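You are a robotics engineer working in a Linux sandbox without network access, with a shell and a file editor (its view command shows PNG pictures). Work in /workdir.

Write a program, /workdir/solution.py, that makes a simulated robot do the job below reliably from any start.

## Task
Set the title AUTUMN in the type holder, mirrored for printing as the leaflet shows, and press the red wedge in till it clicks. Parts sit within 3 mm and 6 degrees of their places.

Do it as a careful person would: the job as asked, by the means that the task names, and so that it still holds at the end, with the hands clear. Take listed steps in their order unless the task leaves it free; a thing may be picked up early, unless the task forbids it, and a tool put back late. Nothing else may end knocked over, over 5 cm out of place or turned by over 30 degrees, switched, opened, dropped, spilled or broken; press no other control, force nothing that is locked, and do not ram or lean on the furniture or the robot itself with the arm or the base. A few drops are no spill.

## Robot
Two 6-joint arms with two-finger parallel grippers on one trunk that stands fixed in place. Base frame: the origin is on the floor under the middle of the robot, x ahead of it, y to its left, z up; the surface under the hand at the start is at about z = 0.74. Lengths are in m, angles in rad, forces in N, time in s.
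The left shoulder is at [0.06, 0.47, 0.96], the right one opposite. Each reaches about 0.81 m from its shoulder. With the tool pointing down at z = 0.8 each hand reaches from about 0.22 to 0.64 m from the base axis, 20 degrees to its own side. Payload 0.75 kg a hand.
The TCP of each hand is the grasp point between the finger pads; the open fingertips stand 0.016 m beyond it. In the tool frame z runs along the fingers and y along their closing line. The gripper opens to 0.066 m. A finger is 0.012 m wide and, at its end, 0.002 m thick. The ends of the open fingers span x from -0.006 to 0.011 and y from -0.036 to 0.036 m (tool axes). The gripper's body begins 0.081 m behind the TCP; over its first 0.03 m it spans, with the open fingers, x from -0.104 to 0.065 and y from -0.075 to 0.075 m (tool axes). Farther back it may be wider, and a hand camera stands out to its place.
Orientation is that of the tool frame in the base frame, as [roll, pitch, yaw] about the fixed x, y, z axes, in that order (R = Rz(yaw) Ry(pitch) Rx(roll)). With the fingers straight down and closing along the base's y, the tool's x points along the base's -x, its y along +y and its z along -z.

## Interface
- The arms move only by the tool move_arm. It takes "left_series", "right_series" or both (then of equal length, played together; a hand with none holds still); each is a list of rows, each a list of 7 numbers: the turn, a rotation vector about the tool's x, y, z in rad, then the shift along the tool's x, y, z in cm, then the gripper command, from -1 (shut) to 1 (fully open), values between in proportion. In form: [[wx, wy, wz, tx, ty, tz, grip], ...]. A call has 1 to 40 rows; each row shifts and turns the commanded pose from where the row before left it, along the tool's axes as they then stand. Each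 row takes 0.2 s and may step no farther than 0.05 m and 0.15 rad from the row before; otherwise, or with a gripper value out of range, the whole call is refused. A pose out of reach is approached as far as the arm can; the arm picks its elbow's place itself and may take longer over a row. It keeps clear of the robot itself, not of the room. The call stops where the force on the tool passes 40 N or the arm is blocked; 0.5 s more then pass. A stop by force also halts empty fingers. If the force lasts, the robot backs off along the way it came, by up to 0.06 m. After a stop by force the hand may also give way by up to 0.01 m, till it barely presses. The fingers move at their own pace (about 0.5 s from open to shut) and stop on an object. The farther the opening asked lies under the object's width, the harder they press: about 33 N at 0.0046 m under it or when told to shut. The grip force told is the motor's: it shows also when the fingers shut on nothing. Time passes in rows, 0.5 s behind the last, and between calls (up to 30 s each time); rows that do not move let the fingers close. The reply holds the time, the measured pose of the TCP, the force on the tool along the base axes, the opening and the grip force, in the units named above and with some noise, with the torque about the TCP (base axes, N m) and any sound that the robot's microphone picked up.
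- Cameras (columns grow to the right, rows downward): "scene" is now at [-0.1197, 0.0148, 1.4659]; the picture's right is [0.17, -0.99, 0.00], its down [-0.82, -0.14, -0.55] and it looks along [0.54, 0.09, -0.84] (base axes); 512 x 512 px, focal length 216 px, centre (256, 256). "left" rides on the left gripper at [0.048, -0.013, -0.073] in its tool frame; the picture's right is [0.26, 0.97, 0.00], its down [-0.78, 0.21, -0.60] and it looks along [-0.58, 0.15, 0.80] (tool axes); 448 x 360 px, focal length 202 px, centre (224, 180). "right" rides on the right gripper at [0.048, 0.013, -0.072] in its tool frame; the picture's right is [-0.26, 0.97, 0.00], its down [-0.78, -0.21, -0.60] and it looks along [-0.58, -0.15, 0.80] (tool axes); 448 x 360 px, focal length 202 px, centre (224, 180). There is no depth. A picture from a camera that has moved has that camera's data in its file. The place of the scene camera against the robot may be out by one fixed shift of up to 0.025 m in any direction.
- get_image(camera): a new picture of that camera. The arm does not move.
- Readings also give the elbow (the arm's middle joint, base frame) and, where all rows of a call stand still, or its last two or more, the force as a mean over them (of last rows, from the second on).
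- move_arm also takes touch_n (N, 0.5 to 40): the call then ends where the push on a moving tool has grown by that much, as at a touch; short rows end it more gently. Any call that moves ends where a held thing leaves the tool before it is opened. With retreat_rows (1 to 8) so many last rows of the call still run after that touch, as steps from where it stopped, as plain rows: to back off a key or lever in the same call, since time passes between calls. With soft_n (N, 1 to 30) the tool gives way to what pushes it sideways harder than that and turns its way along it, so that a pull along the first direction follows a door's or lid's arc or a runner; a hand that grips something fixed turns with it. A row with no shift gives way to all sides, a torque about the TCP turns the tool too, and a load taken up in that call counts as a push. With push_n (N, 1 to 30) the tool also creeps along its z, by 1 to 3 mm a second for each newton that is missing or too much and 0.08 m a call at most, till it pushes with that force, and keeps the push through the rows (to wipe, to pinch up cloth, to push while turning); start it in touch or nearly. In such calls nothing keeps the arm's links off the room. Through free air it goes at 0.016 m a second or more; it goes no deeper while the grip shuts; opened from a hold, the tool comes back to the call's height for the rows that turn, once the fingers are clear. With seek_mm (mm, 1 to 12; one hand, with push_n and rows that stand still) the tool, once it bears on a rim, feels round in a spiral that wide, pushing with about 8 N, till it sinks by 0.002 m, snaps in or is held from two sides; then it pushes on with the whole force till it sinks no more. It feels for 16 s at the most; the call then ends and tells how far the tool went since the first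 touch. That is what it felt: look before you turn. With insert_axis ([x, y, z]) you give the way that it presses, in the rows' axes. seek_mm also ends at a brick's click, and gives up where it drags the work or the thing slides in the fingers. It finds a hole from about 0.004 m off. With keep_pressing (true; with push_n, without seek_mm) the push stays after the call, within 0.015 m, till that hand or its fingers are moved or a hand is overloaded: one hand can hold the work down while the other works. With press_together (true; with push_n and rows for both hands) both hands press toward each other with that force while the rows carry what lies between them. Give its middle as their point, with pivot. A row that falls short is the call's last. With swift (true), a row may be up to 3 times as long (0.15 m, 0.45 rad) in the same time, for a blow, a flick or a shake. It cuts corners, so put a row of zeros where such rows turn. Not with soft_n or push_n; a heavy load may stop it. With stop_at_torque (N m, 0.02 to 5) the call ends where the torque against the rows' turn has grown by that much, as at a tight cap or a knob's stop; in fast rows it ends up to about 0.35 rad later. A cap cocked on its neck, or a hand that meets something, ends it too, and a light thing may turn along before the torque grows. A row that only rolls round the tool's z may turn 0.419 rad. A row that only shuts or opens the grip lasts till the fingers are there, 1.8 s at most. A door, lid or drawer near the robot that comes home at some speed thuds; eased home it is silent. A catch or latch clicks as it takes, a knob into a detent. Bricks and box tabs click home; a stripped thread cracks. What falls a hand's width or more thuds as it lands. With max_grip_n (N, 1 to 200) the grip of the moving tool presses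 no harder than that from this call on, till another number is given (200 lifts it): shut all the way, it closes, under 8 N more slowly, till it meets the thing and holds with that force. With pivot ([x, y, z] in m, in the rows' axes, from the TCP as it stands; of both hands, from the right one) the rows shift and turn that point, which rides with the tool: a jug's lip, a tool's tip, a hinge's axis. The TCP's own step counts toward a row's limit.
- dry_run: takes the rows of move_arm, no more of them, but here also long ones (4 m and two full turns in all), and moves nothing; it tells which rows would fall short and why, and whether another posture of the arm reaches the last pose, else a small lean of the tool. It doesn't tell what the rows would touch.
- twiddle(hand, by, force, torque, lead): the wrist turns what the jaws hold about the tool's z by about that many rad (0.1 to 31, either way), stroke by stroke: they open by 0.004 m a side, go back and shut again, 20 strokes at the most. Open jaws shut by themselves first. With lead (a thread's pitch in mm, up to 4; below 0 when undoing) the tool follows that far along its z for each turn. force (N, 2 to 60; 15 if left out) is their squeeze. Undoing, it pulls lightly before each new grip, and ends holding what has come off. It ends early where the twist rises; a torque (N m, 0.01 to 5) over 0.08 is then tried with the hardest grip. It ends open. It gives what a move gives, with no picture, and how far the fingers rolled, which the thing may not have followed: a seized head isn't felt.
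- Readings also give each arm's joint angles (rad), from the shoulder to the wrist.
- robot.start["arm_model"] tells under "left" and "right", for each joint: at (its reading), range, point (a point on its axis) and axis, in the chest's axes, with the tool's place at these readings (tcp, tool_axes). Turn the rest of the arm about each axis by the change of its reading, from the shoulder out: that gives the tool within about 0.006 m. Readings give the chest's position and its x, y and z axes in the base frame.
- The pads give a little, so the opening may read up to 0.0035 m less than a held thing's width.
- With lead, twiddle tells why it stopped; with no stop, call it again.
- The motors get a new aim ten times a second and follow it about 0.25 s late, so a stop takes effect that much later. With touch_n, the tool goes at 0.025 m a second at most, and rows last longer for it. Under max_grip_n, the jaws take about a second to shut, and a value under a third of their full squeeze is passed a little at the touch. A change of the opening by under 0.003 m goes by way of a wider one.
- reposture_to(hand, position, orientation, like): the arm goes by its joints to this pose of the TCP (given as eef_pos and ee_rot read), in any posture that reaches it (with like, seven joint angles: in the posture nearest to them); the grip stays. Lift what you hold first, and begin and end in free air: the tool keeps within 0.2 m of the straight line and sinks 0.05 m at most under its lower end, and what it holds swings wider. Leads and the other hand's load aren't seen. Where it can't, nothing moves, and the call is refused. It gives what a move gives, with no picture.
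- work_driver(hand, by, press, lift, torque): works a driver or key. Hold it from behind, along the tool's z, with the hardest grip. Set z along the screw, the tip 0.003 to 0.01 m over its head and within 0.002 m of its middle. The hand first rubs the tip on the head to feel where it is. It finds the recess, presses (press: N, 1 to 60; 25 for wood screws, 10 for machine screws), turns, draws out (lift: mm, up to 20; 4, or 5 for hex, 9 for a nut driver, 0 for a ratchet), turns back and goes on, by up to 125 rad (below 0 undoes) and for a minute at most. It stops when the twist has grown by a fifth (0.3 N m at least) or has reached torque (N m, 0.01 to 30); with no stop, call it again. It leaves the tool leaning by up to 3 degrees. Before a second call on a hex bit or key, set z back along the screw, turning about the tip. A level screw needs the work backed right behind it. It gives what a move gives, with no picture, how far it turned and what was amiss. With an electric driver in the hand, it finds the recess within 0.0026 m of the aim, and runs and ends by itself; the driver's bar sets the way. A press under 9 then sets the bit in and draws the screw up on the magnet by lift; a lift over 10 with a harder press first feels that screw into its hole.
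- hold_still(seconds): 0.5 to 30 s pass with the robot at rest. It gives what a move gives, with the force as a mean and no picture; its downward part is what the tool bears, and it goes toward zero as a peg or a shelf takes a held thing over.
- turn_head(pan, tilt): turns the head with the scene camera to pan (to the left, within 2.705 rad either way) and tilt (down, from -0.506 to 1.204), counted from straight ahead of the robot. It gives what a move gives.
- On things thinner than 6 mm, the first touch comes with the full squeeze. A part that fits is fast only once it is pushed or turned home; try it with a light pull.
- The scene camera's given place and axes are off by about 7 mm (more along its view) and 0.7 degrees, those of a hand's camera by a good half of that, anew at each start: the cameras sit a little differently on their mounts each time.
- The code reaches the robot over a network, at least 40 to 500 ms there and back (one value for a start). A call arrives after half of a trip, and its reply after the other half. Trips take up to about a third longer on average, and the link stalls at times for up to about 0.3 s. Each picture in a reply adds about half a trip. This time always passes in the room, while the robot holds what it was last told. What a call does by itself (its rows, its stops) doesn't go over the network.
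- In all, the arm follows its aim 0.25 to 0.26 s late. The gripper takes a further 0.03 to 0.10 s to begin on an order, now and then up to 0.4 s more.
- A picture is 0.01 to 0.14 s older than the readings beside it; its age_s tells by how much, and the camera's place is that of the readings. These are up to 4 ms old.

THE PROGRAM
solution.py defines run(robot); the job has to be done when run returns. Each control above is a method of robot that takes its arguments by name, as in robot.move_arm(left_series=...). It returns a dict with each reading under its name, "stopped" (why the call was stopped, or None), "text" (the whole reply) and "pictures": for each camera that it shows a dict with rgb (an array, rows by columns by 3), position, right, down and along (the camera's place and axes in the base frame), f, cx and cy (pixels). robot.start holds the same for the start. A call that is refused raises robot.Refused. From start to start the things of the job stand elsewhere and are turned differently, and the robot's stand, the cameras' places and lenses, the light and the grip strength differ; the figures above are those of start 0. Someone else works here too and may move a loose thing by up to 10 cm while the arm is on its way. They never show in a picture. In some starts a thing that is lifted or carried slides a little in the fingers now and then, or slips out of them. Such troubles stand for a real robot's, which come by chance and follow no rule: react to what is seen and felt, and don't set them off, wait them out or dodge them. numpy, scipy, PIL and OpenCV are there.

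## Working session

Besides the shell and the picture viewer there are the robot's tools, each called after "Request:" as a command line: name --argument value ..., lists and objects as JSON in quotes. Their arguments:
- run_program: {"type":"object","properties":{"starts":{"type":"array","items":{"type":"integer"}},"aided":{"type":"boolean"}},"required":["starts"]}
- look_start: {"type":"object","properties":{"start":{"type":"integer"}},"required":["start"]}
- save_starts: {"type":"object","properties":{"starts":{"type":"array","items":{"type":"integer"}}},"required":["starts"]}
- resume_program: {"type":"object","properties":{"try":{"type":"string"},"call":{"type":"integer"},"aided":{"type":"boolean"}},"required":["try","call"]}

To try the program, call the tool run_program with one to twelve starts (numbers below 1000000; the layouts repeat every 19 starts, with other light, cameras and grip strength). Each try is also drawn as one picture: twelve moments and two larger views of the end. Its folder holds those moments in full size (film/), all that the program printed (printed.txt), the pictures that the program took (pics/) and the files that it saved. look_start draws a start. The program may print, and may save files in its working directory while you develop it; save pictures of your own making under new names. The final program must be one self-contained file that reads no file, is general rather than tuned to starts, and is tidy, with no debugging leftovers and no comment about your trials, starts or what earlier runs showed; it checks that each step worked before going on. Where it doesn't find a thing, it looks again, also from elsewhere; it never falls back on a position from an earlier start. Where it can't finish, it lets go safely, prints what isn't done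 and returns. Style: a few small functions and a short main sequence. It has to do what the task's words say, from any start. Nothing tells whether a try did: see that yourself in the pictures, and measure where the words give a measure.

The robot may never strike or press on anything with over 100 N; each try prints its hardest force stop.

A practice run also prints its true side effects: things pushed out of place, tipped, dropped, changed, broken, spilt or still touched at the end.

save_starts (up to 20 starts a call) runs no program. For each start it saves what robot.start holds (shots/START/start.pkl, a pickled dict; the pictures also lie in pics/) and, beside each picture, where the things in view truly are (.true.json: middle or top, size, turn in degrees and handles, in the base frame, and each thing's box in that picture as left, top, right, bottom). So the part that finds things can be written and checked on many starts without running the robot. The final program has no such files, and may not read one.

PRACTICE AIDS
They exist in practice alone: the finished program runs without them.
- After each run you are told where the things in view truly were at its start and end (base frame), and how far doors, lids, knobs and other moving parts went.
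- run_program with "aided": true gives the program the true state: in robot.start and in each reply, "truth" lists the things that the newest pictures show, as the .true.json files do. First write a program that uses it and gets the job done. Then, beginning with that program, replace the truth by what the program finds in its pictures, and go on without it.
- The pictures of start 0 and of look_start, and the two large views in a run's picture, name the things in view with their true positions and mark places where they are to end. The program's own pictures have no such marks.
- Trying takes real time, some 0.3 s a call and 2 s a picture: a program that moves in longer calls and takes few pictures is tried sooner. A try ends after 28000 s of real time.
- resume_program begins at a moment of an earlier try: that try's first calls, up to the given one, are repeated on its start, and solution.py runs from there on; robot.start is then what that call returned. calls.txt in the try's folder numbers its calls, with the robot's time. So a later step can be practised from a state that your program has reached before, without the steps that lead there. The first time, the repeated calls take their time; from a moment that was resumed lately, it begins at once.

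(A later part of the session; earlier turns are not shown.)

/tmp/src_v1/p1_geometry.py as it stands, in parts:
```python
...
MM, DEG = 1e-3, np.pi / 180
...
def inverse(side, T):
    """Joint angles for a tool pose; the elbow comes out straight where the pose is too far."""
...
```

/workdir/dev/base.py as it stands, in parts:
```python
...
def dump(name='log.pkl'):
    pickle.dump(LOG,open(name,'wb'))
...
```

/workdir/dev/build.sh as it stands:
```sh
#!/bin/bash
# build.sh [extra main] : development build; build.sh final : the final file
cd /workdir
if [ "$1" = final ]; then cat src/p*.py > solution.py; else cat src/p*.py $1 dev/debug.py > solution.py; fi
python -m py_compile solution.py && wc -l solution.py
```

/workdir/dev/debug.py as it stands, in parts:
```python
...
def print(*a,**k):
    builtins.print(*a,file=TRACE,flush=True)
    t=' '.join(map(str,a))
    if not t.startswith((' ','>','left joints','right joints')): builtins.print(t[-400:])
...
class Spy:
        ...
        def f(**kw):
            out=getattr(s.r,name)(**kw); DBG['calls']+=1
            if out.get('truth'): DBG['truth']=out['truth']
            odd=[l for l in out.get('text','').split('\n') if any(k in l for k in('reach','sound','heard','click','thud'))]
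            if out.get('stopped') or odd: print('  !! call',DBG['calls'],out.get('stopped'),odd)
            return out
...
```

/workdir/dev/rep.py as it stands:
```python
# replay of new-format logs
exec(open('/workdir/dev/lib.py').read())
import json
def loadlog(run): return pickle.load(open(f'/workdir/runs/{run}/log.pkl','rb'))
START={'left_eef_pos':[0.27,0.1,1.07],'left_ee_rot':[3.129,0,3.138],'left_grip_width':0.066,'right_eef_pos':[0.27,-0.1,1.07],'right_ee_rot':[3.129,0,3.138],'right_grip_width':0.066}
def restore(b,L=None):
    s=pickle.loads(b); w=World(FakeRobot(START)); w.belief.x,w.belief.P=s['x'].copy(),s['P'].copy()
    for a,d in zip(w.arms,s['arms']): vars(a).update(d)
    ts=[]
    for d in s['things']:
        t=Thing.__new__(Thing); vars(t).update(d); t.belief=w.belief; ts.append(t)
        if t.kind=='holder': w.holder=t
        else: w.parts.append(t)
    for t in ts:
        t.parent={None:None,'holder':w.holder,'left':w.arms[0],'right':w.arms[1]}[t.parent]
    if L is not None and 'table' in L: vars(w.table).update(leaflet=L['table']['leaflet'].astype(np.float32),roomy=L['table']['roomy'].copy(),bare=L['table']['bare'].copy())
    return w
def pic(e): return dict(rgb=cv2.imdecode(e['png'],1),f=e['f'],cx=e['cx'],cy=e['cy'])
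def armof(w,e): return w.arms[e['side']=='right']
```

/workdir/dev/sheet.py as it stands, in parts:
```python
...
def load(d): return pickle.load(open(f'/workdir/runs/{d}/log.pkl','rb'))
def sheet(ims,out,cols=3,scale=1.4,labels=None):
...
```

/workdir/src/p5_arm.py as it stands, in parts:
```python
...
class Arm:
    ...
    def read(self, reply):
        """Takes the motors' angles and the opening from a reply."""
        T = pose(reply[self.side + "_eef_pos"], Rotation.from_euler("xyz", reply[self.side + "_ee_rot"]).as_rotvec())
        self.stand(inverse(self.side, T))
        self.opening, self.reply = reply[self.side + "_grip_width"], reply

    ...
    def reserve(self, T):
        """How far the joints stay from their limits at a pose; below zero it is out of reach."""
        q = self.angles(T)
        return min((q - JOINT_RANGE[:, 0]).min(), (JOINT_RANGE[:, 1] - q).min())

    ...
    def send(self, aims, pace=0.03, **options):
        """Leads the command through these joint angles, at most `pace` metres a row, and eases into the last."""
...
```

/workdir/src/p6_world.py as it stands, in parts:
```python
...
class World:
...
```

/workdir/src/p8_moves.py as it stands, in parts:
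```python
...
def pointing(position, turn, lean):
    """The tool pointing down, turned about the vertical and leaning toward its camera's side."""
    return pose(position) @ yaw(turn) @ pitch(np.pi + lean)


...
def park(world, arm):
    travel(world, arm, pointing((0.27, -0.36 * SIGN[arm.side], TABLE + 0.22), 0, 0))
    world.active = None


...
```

View /workdir/pics/a.png

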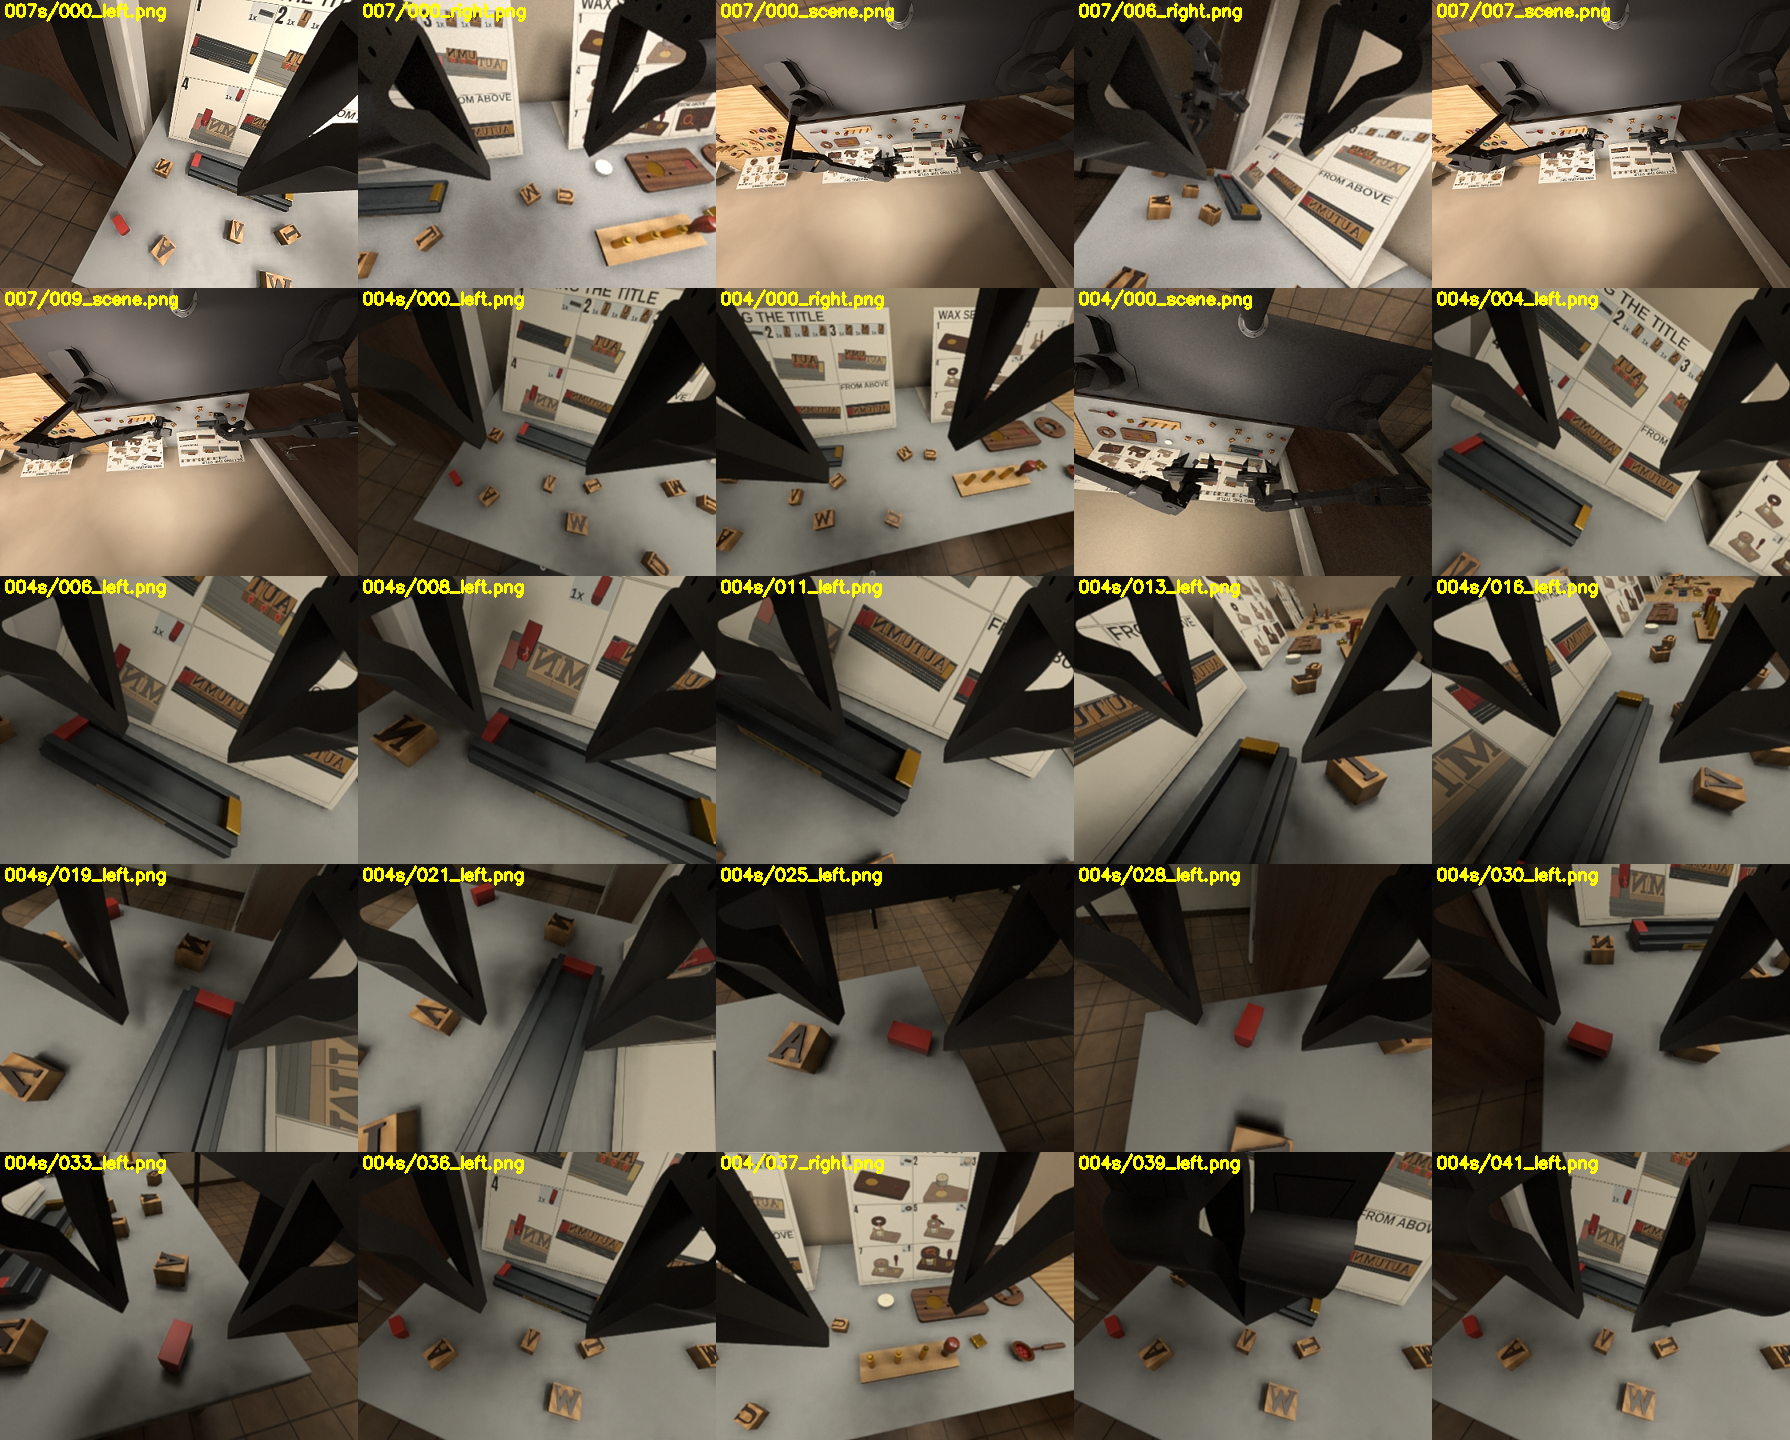

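```bash
cd /workdir; python - <<'E'
import sys,glob; sys.path.insert(0,'dev')
from sheet import *
def c(f,x,y,w,h,s):
    im=cv2.imread('runs/004_start12/pics/'+f)[::-1,::-1,::-1][y:y+h,x:x+w]
    im=(255*(im/255.)**0.7).astype(np.uint8)
    return cv2.resize(im,(w*s,h*s),interpolation=cv2.INTER_CUBIC)
sheet([c('008_left.png',150,20,200,150,4),c('011_left.png',130,20,200,150,4),c('028_left.png',165,150,100,75,8),c('033_left.png',170,190,120,90,6),c('025_left.png',190,180,100,75,8),c('019_left.png',220,130,100,75,8)],'a.png',2,1.0)
E
```

```text
(no output)
```

View /workdir/pics/a.png

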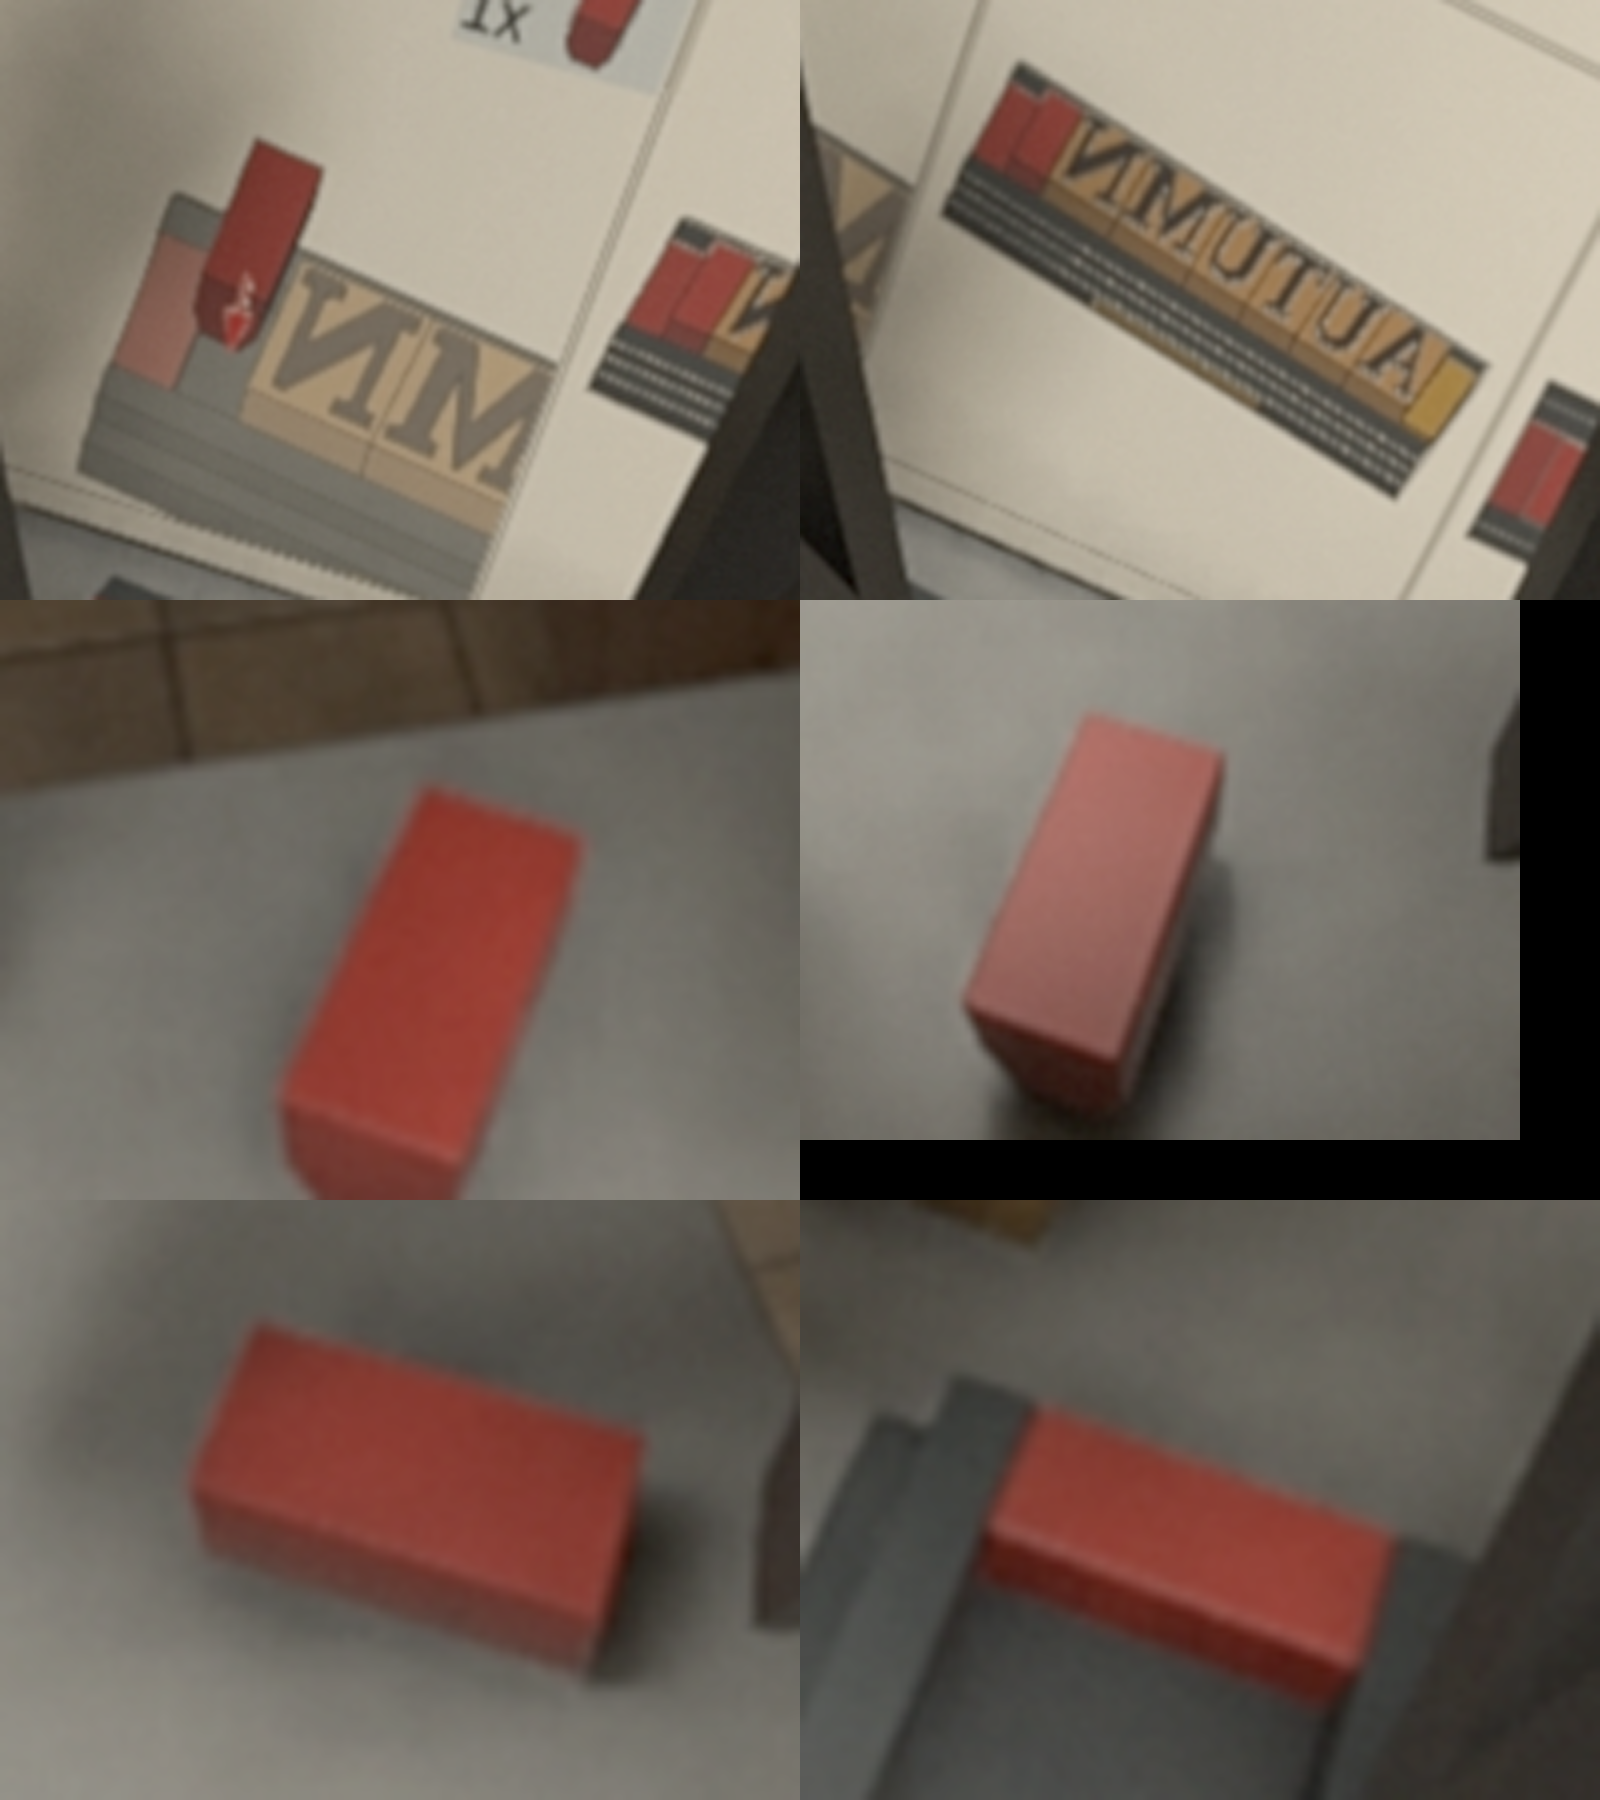

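```bash
cd /workdir; ls runs/010_start6/film; python -c "
import cv2
im=cv2.imread('runs/010_start6/film.png'); print(im.shape)"; grep -o '"[a-z_]*":' shots/*/pics/*.true.json | cut -d: -f2 | sort | uniq -c
```

```text
00_0s.png
01_25s.png
02_55s.png
03_76s.png
04_96s.png
05_113s.png
06_130s.png
07_155s.png
08_191s.png
09_231s.png
10_273s.png
11_317s.png
(1000, 1280, 3)
     33 "axis"
   1293 "box"
   1665 "centre"
   1632 "foot_top_z"
     33 "handles"
     33 "moves"
   1665 "name"
     33 "now"
     33 "pivot"
     33 "shut_open"
   1632 "size"
    105 "things"
   1632 "tilt"
    105 "time_s"
   1632 "yaw"
```

View /workdir/runs/010_start6/film.png

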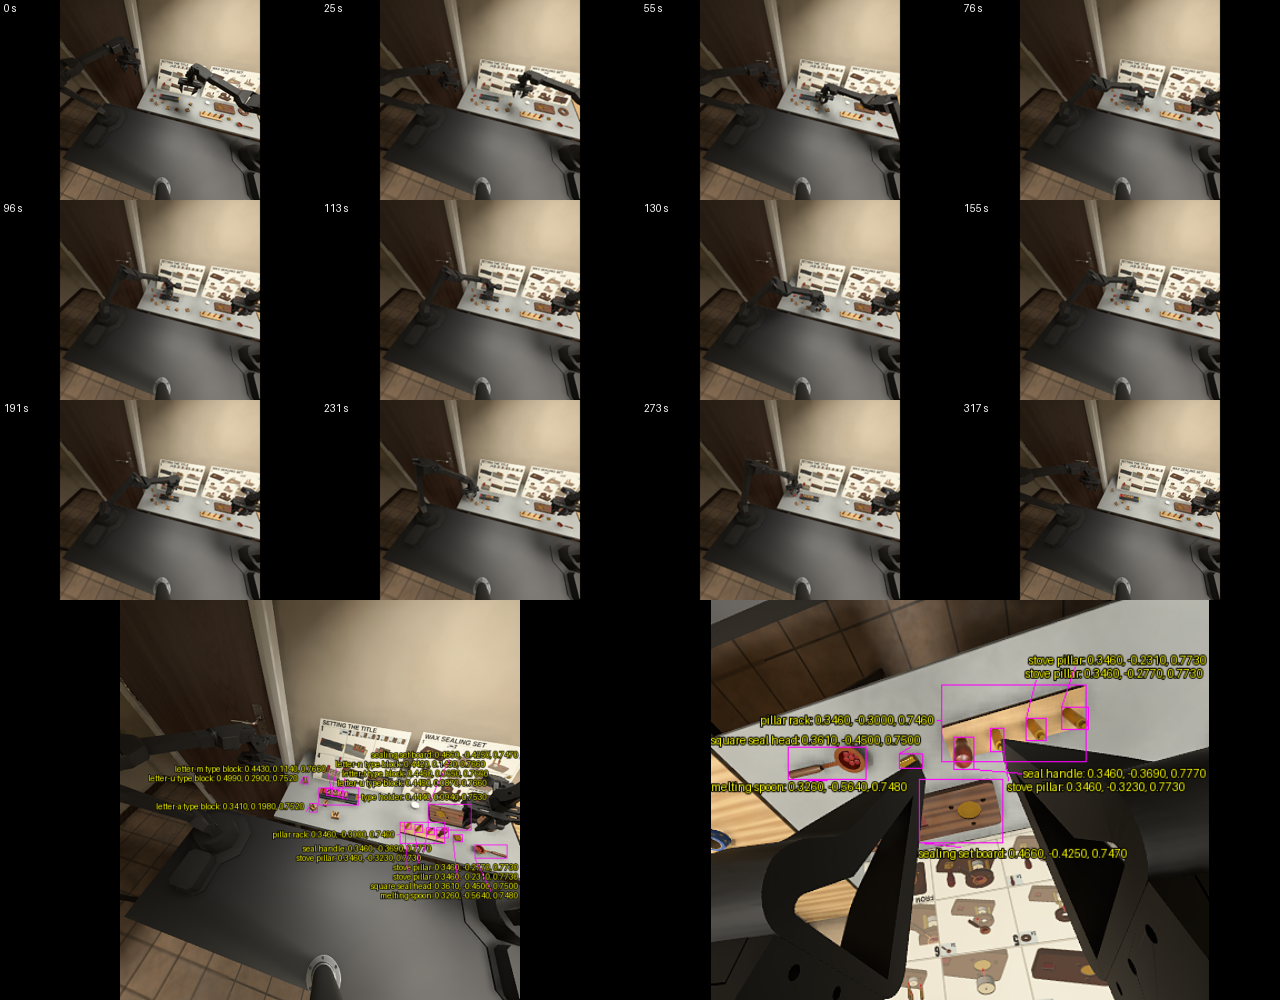

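```bash
cd /workdir; python - <<'E'
import sys,glob; sys.path.insert(0,'dev')
from sheet import *
P=sorted(glob.glob('runs/006_start126/pics/*_left.png'))+sorted(glob.glob('runs/006_start126/pics/*_right.png'))
ims=[cv2.resize(cv2.imread(f)[::-1,::-1,::-1],(448,360)) for f in P]
sheet(ims,'a.png',7,0.55,[f[-13:] for f in P])
E
```

```text
(no output)
```

View /workdir/pics/a.png

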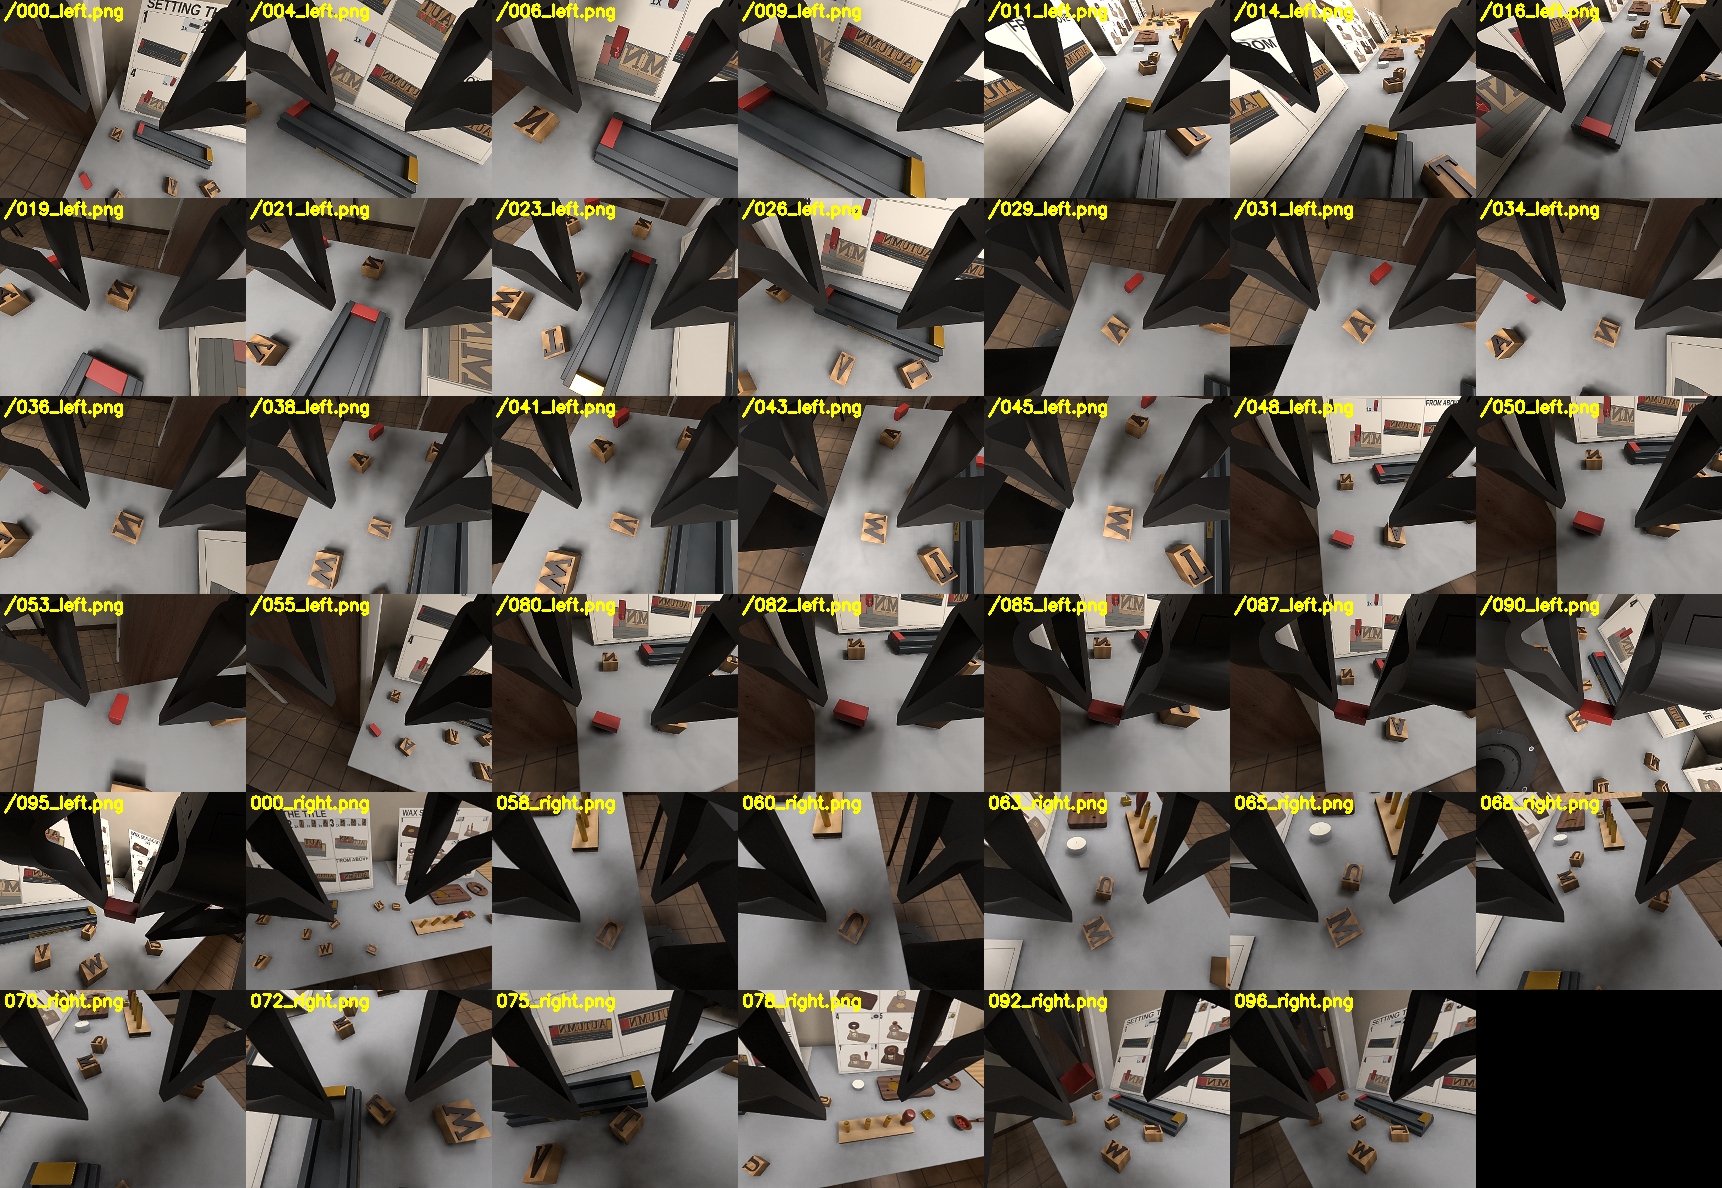

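```bash
cd /workdir; cat dev/m2.py; cat dev/t12.py
```

```text
def run(robot):
    import pickle
    rng=np.random.default_rng(0); out=[]
    world=World(robot); arm=world.arms[0]; park(world,world.arms[1])
    for pos,turn,lean in(((0.40,0.15,0.83),-90,0),((0.40,0.01,0.83),-90,0),((0.47,-0.02,0.83),90,25)):
        T=pointing(pos,turn*DEG,lean*DEG); q=inverse('left',T)
        if out: arm.send([q]); r=arm.reply
        else: r=robot.reposture_to(hand='left',position=list(pos),orientation=Rotation.from_matrix(T[:3,:3]).as_euler('xyz').tolist(),like=np.insert(q,2,0).tolist())
        arm.read(r); arm.aim=q; rec=[(arm.aim,arm.q,np.delete(r['left_joint angles'],2),r['left_wrist_force'])]; print(r['text'][:300],q)
        home=q; way=np.ones(6)
        for n in range(60):
            off=arm.aim-home; lim=np.array([12,25,20,12,12,14])/1e3
            way=np.where(np.abs(off)>lim,-np.sign(off),way)
            step=way*rng.choice([0,0,0.5,1,2],6)*lim/4
            arm.send([arm.aim+step]); r=arm.reply
            rec.append((arm.aim,arm.q,np.delete(r['left_joint angles'],2),r['left_wrist_force']))
        out.append(rec)
    pickle.dump(out,open('servo.pkl','wb'))
exec(open('/workdir/dev/rep.py').read())
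from scipy.optimize import least_squares
out=pickle.load(open('/workdir/runs/013_start6/servo.pkl','rb'))
for rec in out:
    A=np.array([r[0] for r in rec]);Q=np.array([r[1] for r in rec]);J=np.array([r[2] for r in rec])
    def sim(p):
        c,w=p[:6]/1e3,np.abs(p[6:])/1e3; q=Q[0].copy(); o=[q]
        for a in A[1:]:
            q=np.clip(q,a-c-w/2,a-c+w/2); o.append(q)
        return np.array(o)
    def cart(S):
        E=[]
        for s,q in zip(S,Q):
            F=forward('left',s); g=gap(F,forward('left',q)); E.append(np.r_[F[:3,:3]@g[:3],F[:3,:3]@g[3:]]*1e3)
        return np.array(E)
    r=least_squares(lambda p:(cart(sim(p))*[1,1,1,.2,.2,.2]).ravel(),np.r_[0,-20,-7,0,0,0,4,28,8,3,3,3.])
    S=sim(r.x); E=cart(S); print('centre',r.x[:6].round(1),'width',np.abs(r.x[6:]).round(1),'\n joint res',((Q-S)*1e3).std(0).round(1),'cart res',E.std(0).round(2))
    R=(Q-S)*1e3; D=np.diff(A,axis=0,prepend=A[:1])*1e3
    print(' corr\n',np.corrcoef(R.T).round(1)); 
    X=np.c_[D,np.ones(len(D))]; B=np.linalg.lstsq(X,R,rcond=None)[0]; print(' on last step\n',B[:6].T.round(2),'left',(R-X@B).std(0).round(1))
    print(' autocorr',[np.corrcoef(R[1:,j],R[:-1,j])[0,1].round(1) for j in range(6)])
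print(np.c_[D,R].round(1)[:30])
```

```bash
cd /workdir; cat > dev/m3.py <<'E'
def run(robot):
    import pickle
    out={}
    world=World(robot); arm=world.arms[0]; park(world,world.arms[1])
    def call(rows,**k):
        r=robot.move_arm(left_series=rows,**k); arm.read(r)
        return np.r_[r['left_eef_pos'],arm.q,r['left_wrist_force'],r['left_torque'],r['time_s']]
    T=pointing((0.40,0.10,0.86),0,0); arm.send([inverse('left',T)])
    Z=[0,0,0,0,0,0,1]
    for name,ax,step,n,tail in (('zero',4,0,6,0),('y',4,0.03,22,0),('-y',4,-0.03,22,0),('y tail',4,0.03,16,2),('x',3,0.05,20,0),('-z',5,-0.1,20,0),('z',5,0.1,20,0)):
        row=list(Z); row[ax]=step
        out[name]=np.array([call([row]+[Z]*tail) for _ in range(n)])
    pickle.dump(out,open('servo.pkl','wb'))
    for y,x,z,lean in ((0.0,0.44,0.83,-40),(0.02,0.46,0.82,-50),(0.10,0.45,0.82,-45),(0.20,0.45,0.82,-45),(-0.03,0.45,0.82,-45),(0.05,0.47,0.82,-45)):
        T=pointing((x,y,z),15*DEG,lean*DEG); print('reserve',arm.reserve(T))
        try: arm.send([inverse('left',T)])
        except Setback as e: print(e)
        robot.get_image(camera='left')
E
dev/build.sh dev/m3.py; python - <<'E'
import json
for s in (6,12,1):
    t=json.load(open(f'/workdir/shots/{s}/pics/000_scene.true.json'))['things']
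    print(s,[(x['name'][:9],x['centre']) for x in t if 'holder' in x['name']])
E
python - <<'E'
exec(open('/workdir/dev/rep.py').read())
for r in ('010_start6','010_start1'):
    L=loadlog(r); lf=L['table']['leaflet']; print(r,[(y,np.argmax(lf[int((y+.7)*1000)]>0)) for y in (0,0.1,0.2)])
E
```

```text
1253 solution.py
6 [('type hold', [0.444, 0.094, 0.753])]
12 [('type hold', [0.48, 0.098, 0.753])]
1 [('type hold', [0.408, -0.037, 0.753])]
010_start6 [(0, np.int64(526)), (0.1, np.int64(522)), (0.2, np.int64(518))]
010_start1 [(0, np.int64(503)), (0.1, np.int64(503)), (0.2, np.int64(503))]
```

```bash
cd /workdir; python - <<'E'
import re
s=open('dev/m3.py').read()
s=s.replace("((0.0,0.44,0.83,-40),(0.02,0.46,0.82,-50),(0.10,0.45,0.82,-45),(0.20,0.45,0.82,-45),(-0.03,0.45,0.82,-45),(0.05,0.47,0.82,-45))","((0.20,0.51,0.82,-35),(0.19,0.525,0.82,-30),(0.10,0.52,0.82,-35),(0.08,0.525,0.82,-30),(0.0,0.51,0.82,-35),(-0.02,0.52,0.82,-35))").replace("15*DEG","0*DEG")
open('dev/m3.py','w').write(s)
exec(open('/workdir/dev/lib.py').read())
for y,x,z,lean in ((0.20,0.51,0.82,-35),(0.19,0.525,0.82,-30),(0.10,0.52,0.82,-35),(0.08,0.525,0.82,-30),(0.0,0.51,0.82,-35),(-0.02,0.52,0.82,-35)):
    print(inverse('left',pointing((x,y,z),0,lean*DEG)))
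E
dev/build.sh dev/m3.py
```

```text
[ 0.678  0.549  1.755 -0.861  0.494  1.38 ]
[ 0.654  0.605  1.609 -0.589  0.58   1.095]
[ 0.82   0.753  1.358 -0.697  0.712  1.285]
[ 0.818  0.829  1.173 -0.516  0.833  1.111]
[ 0.951  1.03   0.808 -0.587  1.003  1.198]
[ 0.957  1.195  0.478 -0.541  1.146  1.103]
1253 solution.py
```

Request:
run_program --starts '[6]' --aided true

```text
start 6: the program ran to its end; ended at 135 s after 140 calls; force stops 0; side effects: none; picture: runs/014_start6/film.png
truly, at the start (base frame, m): type holder middle [0.444, 0.094, 0.753], turned -88.0 degrees; letter-a type block middle [0.341, 0.198, 0.752], turned 145.0 degrees; letter-u type block middle [0.329, 0.0, 0.752], turned 156.0 degrees; letter-t type block middle [0.424, -0.117, 0.752], turned 152.0 degrees; letter-u type block middle [0.499, 0.29, 0.752], turned 112.0 degrees; letter-m type block middle [0.351, -0.097, 0.752], turned 115.0 degrees; letter-n type block middle [0.37, 0.253, 0.752], turned 33.0 degrees; locking wedge middle [0.43, 0.243, 0.75], turned -152.0 degrees; letter-w type block middle [0.326, 0.083, 0.752], turned -86.0 degrees; stove pillar middle [0.346, -0.231, 0.773], turned -90.0 degrees; letter-v type block middle [0.381, 0.145, 0.752], turned -95.0 degrees; stove pillar middle [0.346, -0.277, 0.773], turned -90.0 degrees; type leaflet middle [0.627, 0.046, 0.873], turned -90.0 degrees; door lever middle [0.606, 0.562, 1.021], turned to -0.0 degrees (shut 0.0, open 40.0); pillar rack middle [0.346, -0.3, 0.746], turned -90.0 degrees; stove pillar middle [0.346, -0.323, 0.773], turned -90.0 degrees
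truly, at the end (base frame, m): type holder middle [0.444, 0.094, 0.753], turned -88.0 degrees; letter-a type block middle [0.341, 0.198, 0.752], turned 145.0 degrees; letter-u type block middle [0.329, 0.0, 0.752], turned 156.0 degrees; letter-t type block middle [0.424, -0.117, 0.752], turned 152.0 degrees; letter-m type block middle [0.351, -0.097, 0.752], turned 115.0 degrees; letter-n type block middle [0.37, 0.253, 0.752], turned 33.0 degrees; type leaflet middle [0.627, 0.046, 0.873], turned -90.0 degrees; seal handle middle [0.346, -0.369, 0.777], turned -90.0 degrees; stove pillar middle [0.346, -0.323, 0.773], turned -90.0 degrees; letter-v type block middle [0.381, 0.145, 0.752], turned -95.0 degrees; stove pillar middle [0.346, -0.277, 0.773], turned -90.0 degrees; letter-w type block middle [0.326, 0.083, 0.752], turned -86.0 degrees; pillar rack middle [0.346, -0.3, 0.746], turned -90.0 degrees; stove pillar middle [0.346, -0.231, 0.773], turned -90.0 degrees; square seal head middle [0.361, -0.45, 0.75], turned -78.0 degrees; tealight middle [0.486, -0.275, 0.747], turned -90.0 degrees
truly, parts that move: door lever turns from 0 (shut) to 40 (open) degrees: -0 at the start, -0 to -0 on the way, -0 at the end
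reserve 0.19414613692325866
reserve 0.2800373953130742
reserve 0.41219509605955745
reserve 0.361050183960399
reserve 0.15997270210527992
reserve -0.004799114646151237
done: calls 140 looks 0 real 99s
```

```bash
cd /workdir; python - <<'E'
exec(open('/workdir/dev/rep.py').read())
o=pickle.load(open('runs/014_start6/servo.pkl','rb'))
W=np.full((900,1400,3),255,np.uint8); A=np.vstack(list(o.values())); P=(A[:,:3]-A[0,:3])*1e3
for k,v in o.items():
    p=(v[:,:3]-A[0,:3])*1e3
    print(k); 
    for j in range(3): print('  ',' '.join('%5.1f'%x for x in p[:,j]))
    if k in('-z','z','zero'): print('  F',' '.join('%5.1f'%x for x in v[:,11]))
    if k in('y','-y'): print('  F',' '.join('%5.1f'%x for x in v[:,10]))
import glob
P=sorted(glob.glob('runs/014_start6/pics/*_left.png'))[1:]
sheet([cv2.imread(f)[::-1,::-1,::-1] for f in P],'a.png',3,1.3)
E
```

```text
zero
     0.0   0.1   0.2   0.3   0.4   0.4
     0.0  -0.1  -0.2  -0.3  -0.4  -0.5
     0.0   0.0   0.1   0.0   0.0   0.0
  F   1.5   0.8   1.7   0.4   1.0   1.8
y
     0.5   0.6   1.2   1.2   1.1   1.1   0.8   0.6   0.5   0.5   0.5   0.5   0.6   1.0   0.8   0.7   0.4   0.5   0.4   0.4   0.4   0.4
    -0.5  -0.6  -1.2  -1.2  -1.1  -1.0  -0.3  -0.1   0.0   0.0   0.1   0.1   0.4   0.5   1.9   2.0   2.9   3.2   3.3   3.4   3.4   3.9
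     0.0  -0.1  -0.3  -0.5  -0.6  -0.7  -1.7  -2.1  -2.2  -2.6  -2.6  -2.7  -2.8  -3.1  -3.9  -4.0  -5.4  -5.5  -5.6  -5.6  -5.7  -5.8
  F   3.7   1.8  -2.6  -2.3  -0.9  -2.2  -3.2  -3.6  -3.8  -2.0  -3.0  -3.2  -4.4  -3.3  -5.0  -4.4  -6.1  -6.4  -4.5  -5.6  -4.4  -6.5
-y
     0.4   0.3   0.3   0.4   0.4   0.4   0.5   0.5   0.6   0.5   0.6   0.6   0.7   1.4   1.2   1.2   1.2   1.1   1.0   1.1   1.1   0.8
     4.0   4.1   4.1   4.1   4.0   4.0   4.0   3.9   3.8   3.8   3.8   3.7   3.6   2.8   2.5   2.0   1.9   0.8   0.8   0.7   0.6   0.6
    -5.8  -5.8  -5.8  -5.7  -5.7  -5.6  -5.5  -5.4  -5.3  -5.3  -5.2  -5.1  -5.0  -3.7  -3.7  -3.5  -3.4  -2.6  -2.5  -2.5  -2.4  -2.3
  F  -6.7  -4.8   0.3   0.3   1.3   0.5   3.6   3.9   3.3   2.8   3.1   2.4   4.4   5.2   2.9   5.6   4.5   7.3   6.1   6.1   5.0   5.6
y tail
     0.9   1.1   1.2   1.2   1.2   1.2   1.1   1.1   1.2   1.0   0.9   0.4   0.4   0.3   0.0  -0.1
     0.5   0.3   0.4   0.3   0.3   0.4   0.4   0.5   0.7   1.0   1.1   0.9   1.0   1.1   1.9   2.0
    -2.2  -2.1  -2.2  -2.2  -2.2  -2.4  -2.4  -2.5  -2.8  -3.2  -3.3  -3.5  -3.6  -3.7  -4.5  -4.6
x
    -0.6  -0.6  -0.7  -0.7  -1.2  -1.2  -1.3  -1.9  -3.1  -3.2  -4.0  -4.9  -4.9  -5.0  -5.8  -6.3  -6.4  -7.5  -7.9  -8.6
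     2.7   2.8   2.9   3.0   3.4   3.4   3.5   3.2   4.3   4.4   3.7   4.4   4.4   4.4   3.6   4.2   4.1   3.6   4.0   4.5
    -5.5  -5.5  -5.7  -5.7  -7.0  -7.0  -7.0  -7.3  -9.1  -9.0  -8.9  -9.9  -9.8  -9.8  -9.7 -10.2 -10.1 -10.4 -11.0 -11.4
-z
    -8.7  -8.7  -9.0  -9.4  -9.4  -9.7  -9.7 -10.1 -10.5 -10.7 -10.3 -10.6 -10.6 -10.4 -10.4  -9.9 -10.1 -10.2 -10.4 -11.0
     4.4   4.3   4.5   4.9   4.7   4.8   5.0   5.4   5.9   5.7   5.5   5.8   5.8   5.8   5.4   5.3   5.4   5.7   5.4   5.9
   -11.1  -9.9  -9.6  -8.8  -7.9  -7.5  -5.8  -5.5  -5.0  -4.4  -3.8  -2.5  -1.7  -0.3   0.9   2.2   2.7   4.0   4.5   5.8
  F  -3.1  -3.3  -4.4  -4.1  -4.7  -3.9  -5.3  -4.3  -4.5  -4.3  -5.3  -4.7  -4.6  -4.6  -4.4  -4.2  -4.7  -4.0  -4.3  -5.4
z
   -10.6 -10.5 -10.3 -10.2  -9.7  -9.1  -9.1  -8.8  -8.7  -8.2  -8.1  -8.1  -8.5  -8.2  -8.3  -8.4  -8.3  -8.0  -7.8  -7.4
     5.7   5.6   5.3   4.9   4.4   3.9   3.9   3.6   3.3   2.7   2.5   2.6   3.1   2.7   2.9   2.9   2.9   2.5   2.3   2.1
     6.4   6.6   6.7   6.8   6.9   7.0   7.1   7.1   7.0   7.0   6.7   6.6   5.1   5.0   4.4   3.3   3.2   3.0   3.1   2.4
  F  -4.1  -2.0  -1.6  -0.8  -0.9   0.1   0.2  -0.1   0.1   0.5   1.5   0.3   1.7   2.1   1.4   1.5   2.7   2.7   2.7   3.6
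```

View /workdir/pics/a.png

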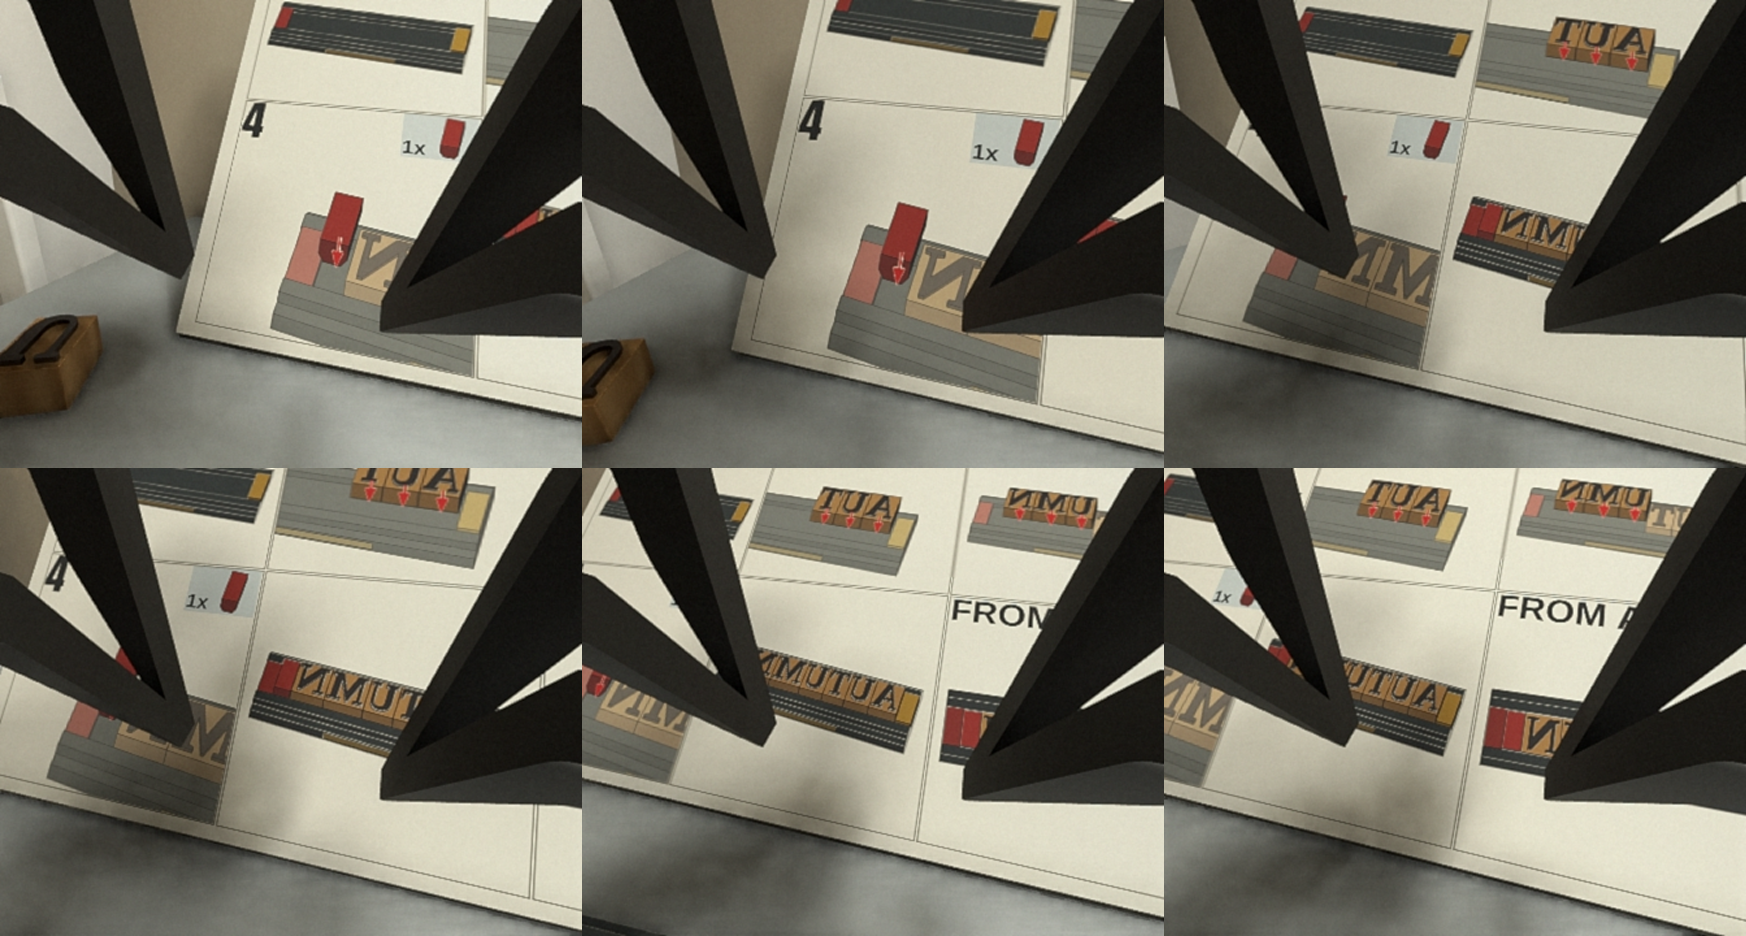

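```bash
cd /workdir; python - <<'E'
exec(open('/workdir/dev/rep.py').read())
import glob
P=sorted(glob.glob('runs/014_start6/pics/*_left.png'))[1:]
outs=[]
for f,(y0,y1) in ((P[1],(0.235,0.10)),(P[3],(0.14,0.005)),(P[4],(0.09,-0.045)),(P[5],(0.03,-0.105))):
    j=json.load(open(f[:-3]+'json')); im=cv2.imread(f)[...,::-1]
    R=np.array([j['right'],j['down'],j['along']]); p=np.array(j['position'])
    s=12; ys=y0-np.arange(135*s)/s/1e3; hs=0.125-np.arange(45*s)/s/1e3-(0.035 if f==P[1] else 0.03)
    Y,H=np.meshgrid(ys,hs); X=np.dstack([0.527+H*np.sin(26*DEG),Y,0.74+H*np.cos(26*DEG)])
    c=(X-p)@R.T; uv=(c[...,:2]/c[...,2:]*202.3+[223.5,179.5]).astype(np.float32)
    outs.append((255*(cv2.remap(np.ascontiguousarray(im),uv,None,cv2.INTER_LANCZOS4)/255.)**0.7).astype(np.uint8))
print(j.keys())
sheet(outs,'a.png',1,1.0)
E
```

```text
dict_keys(['position', 'right', 'down', 'along', 'f', 'cx', 'cy', 'age_s'])
```

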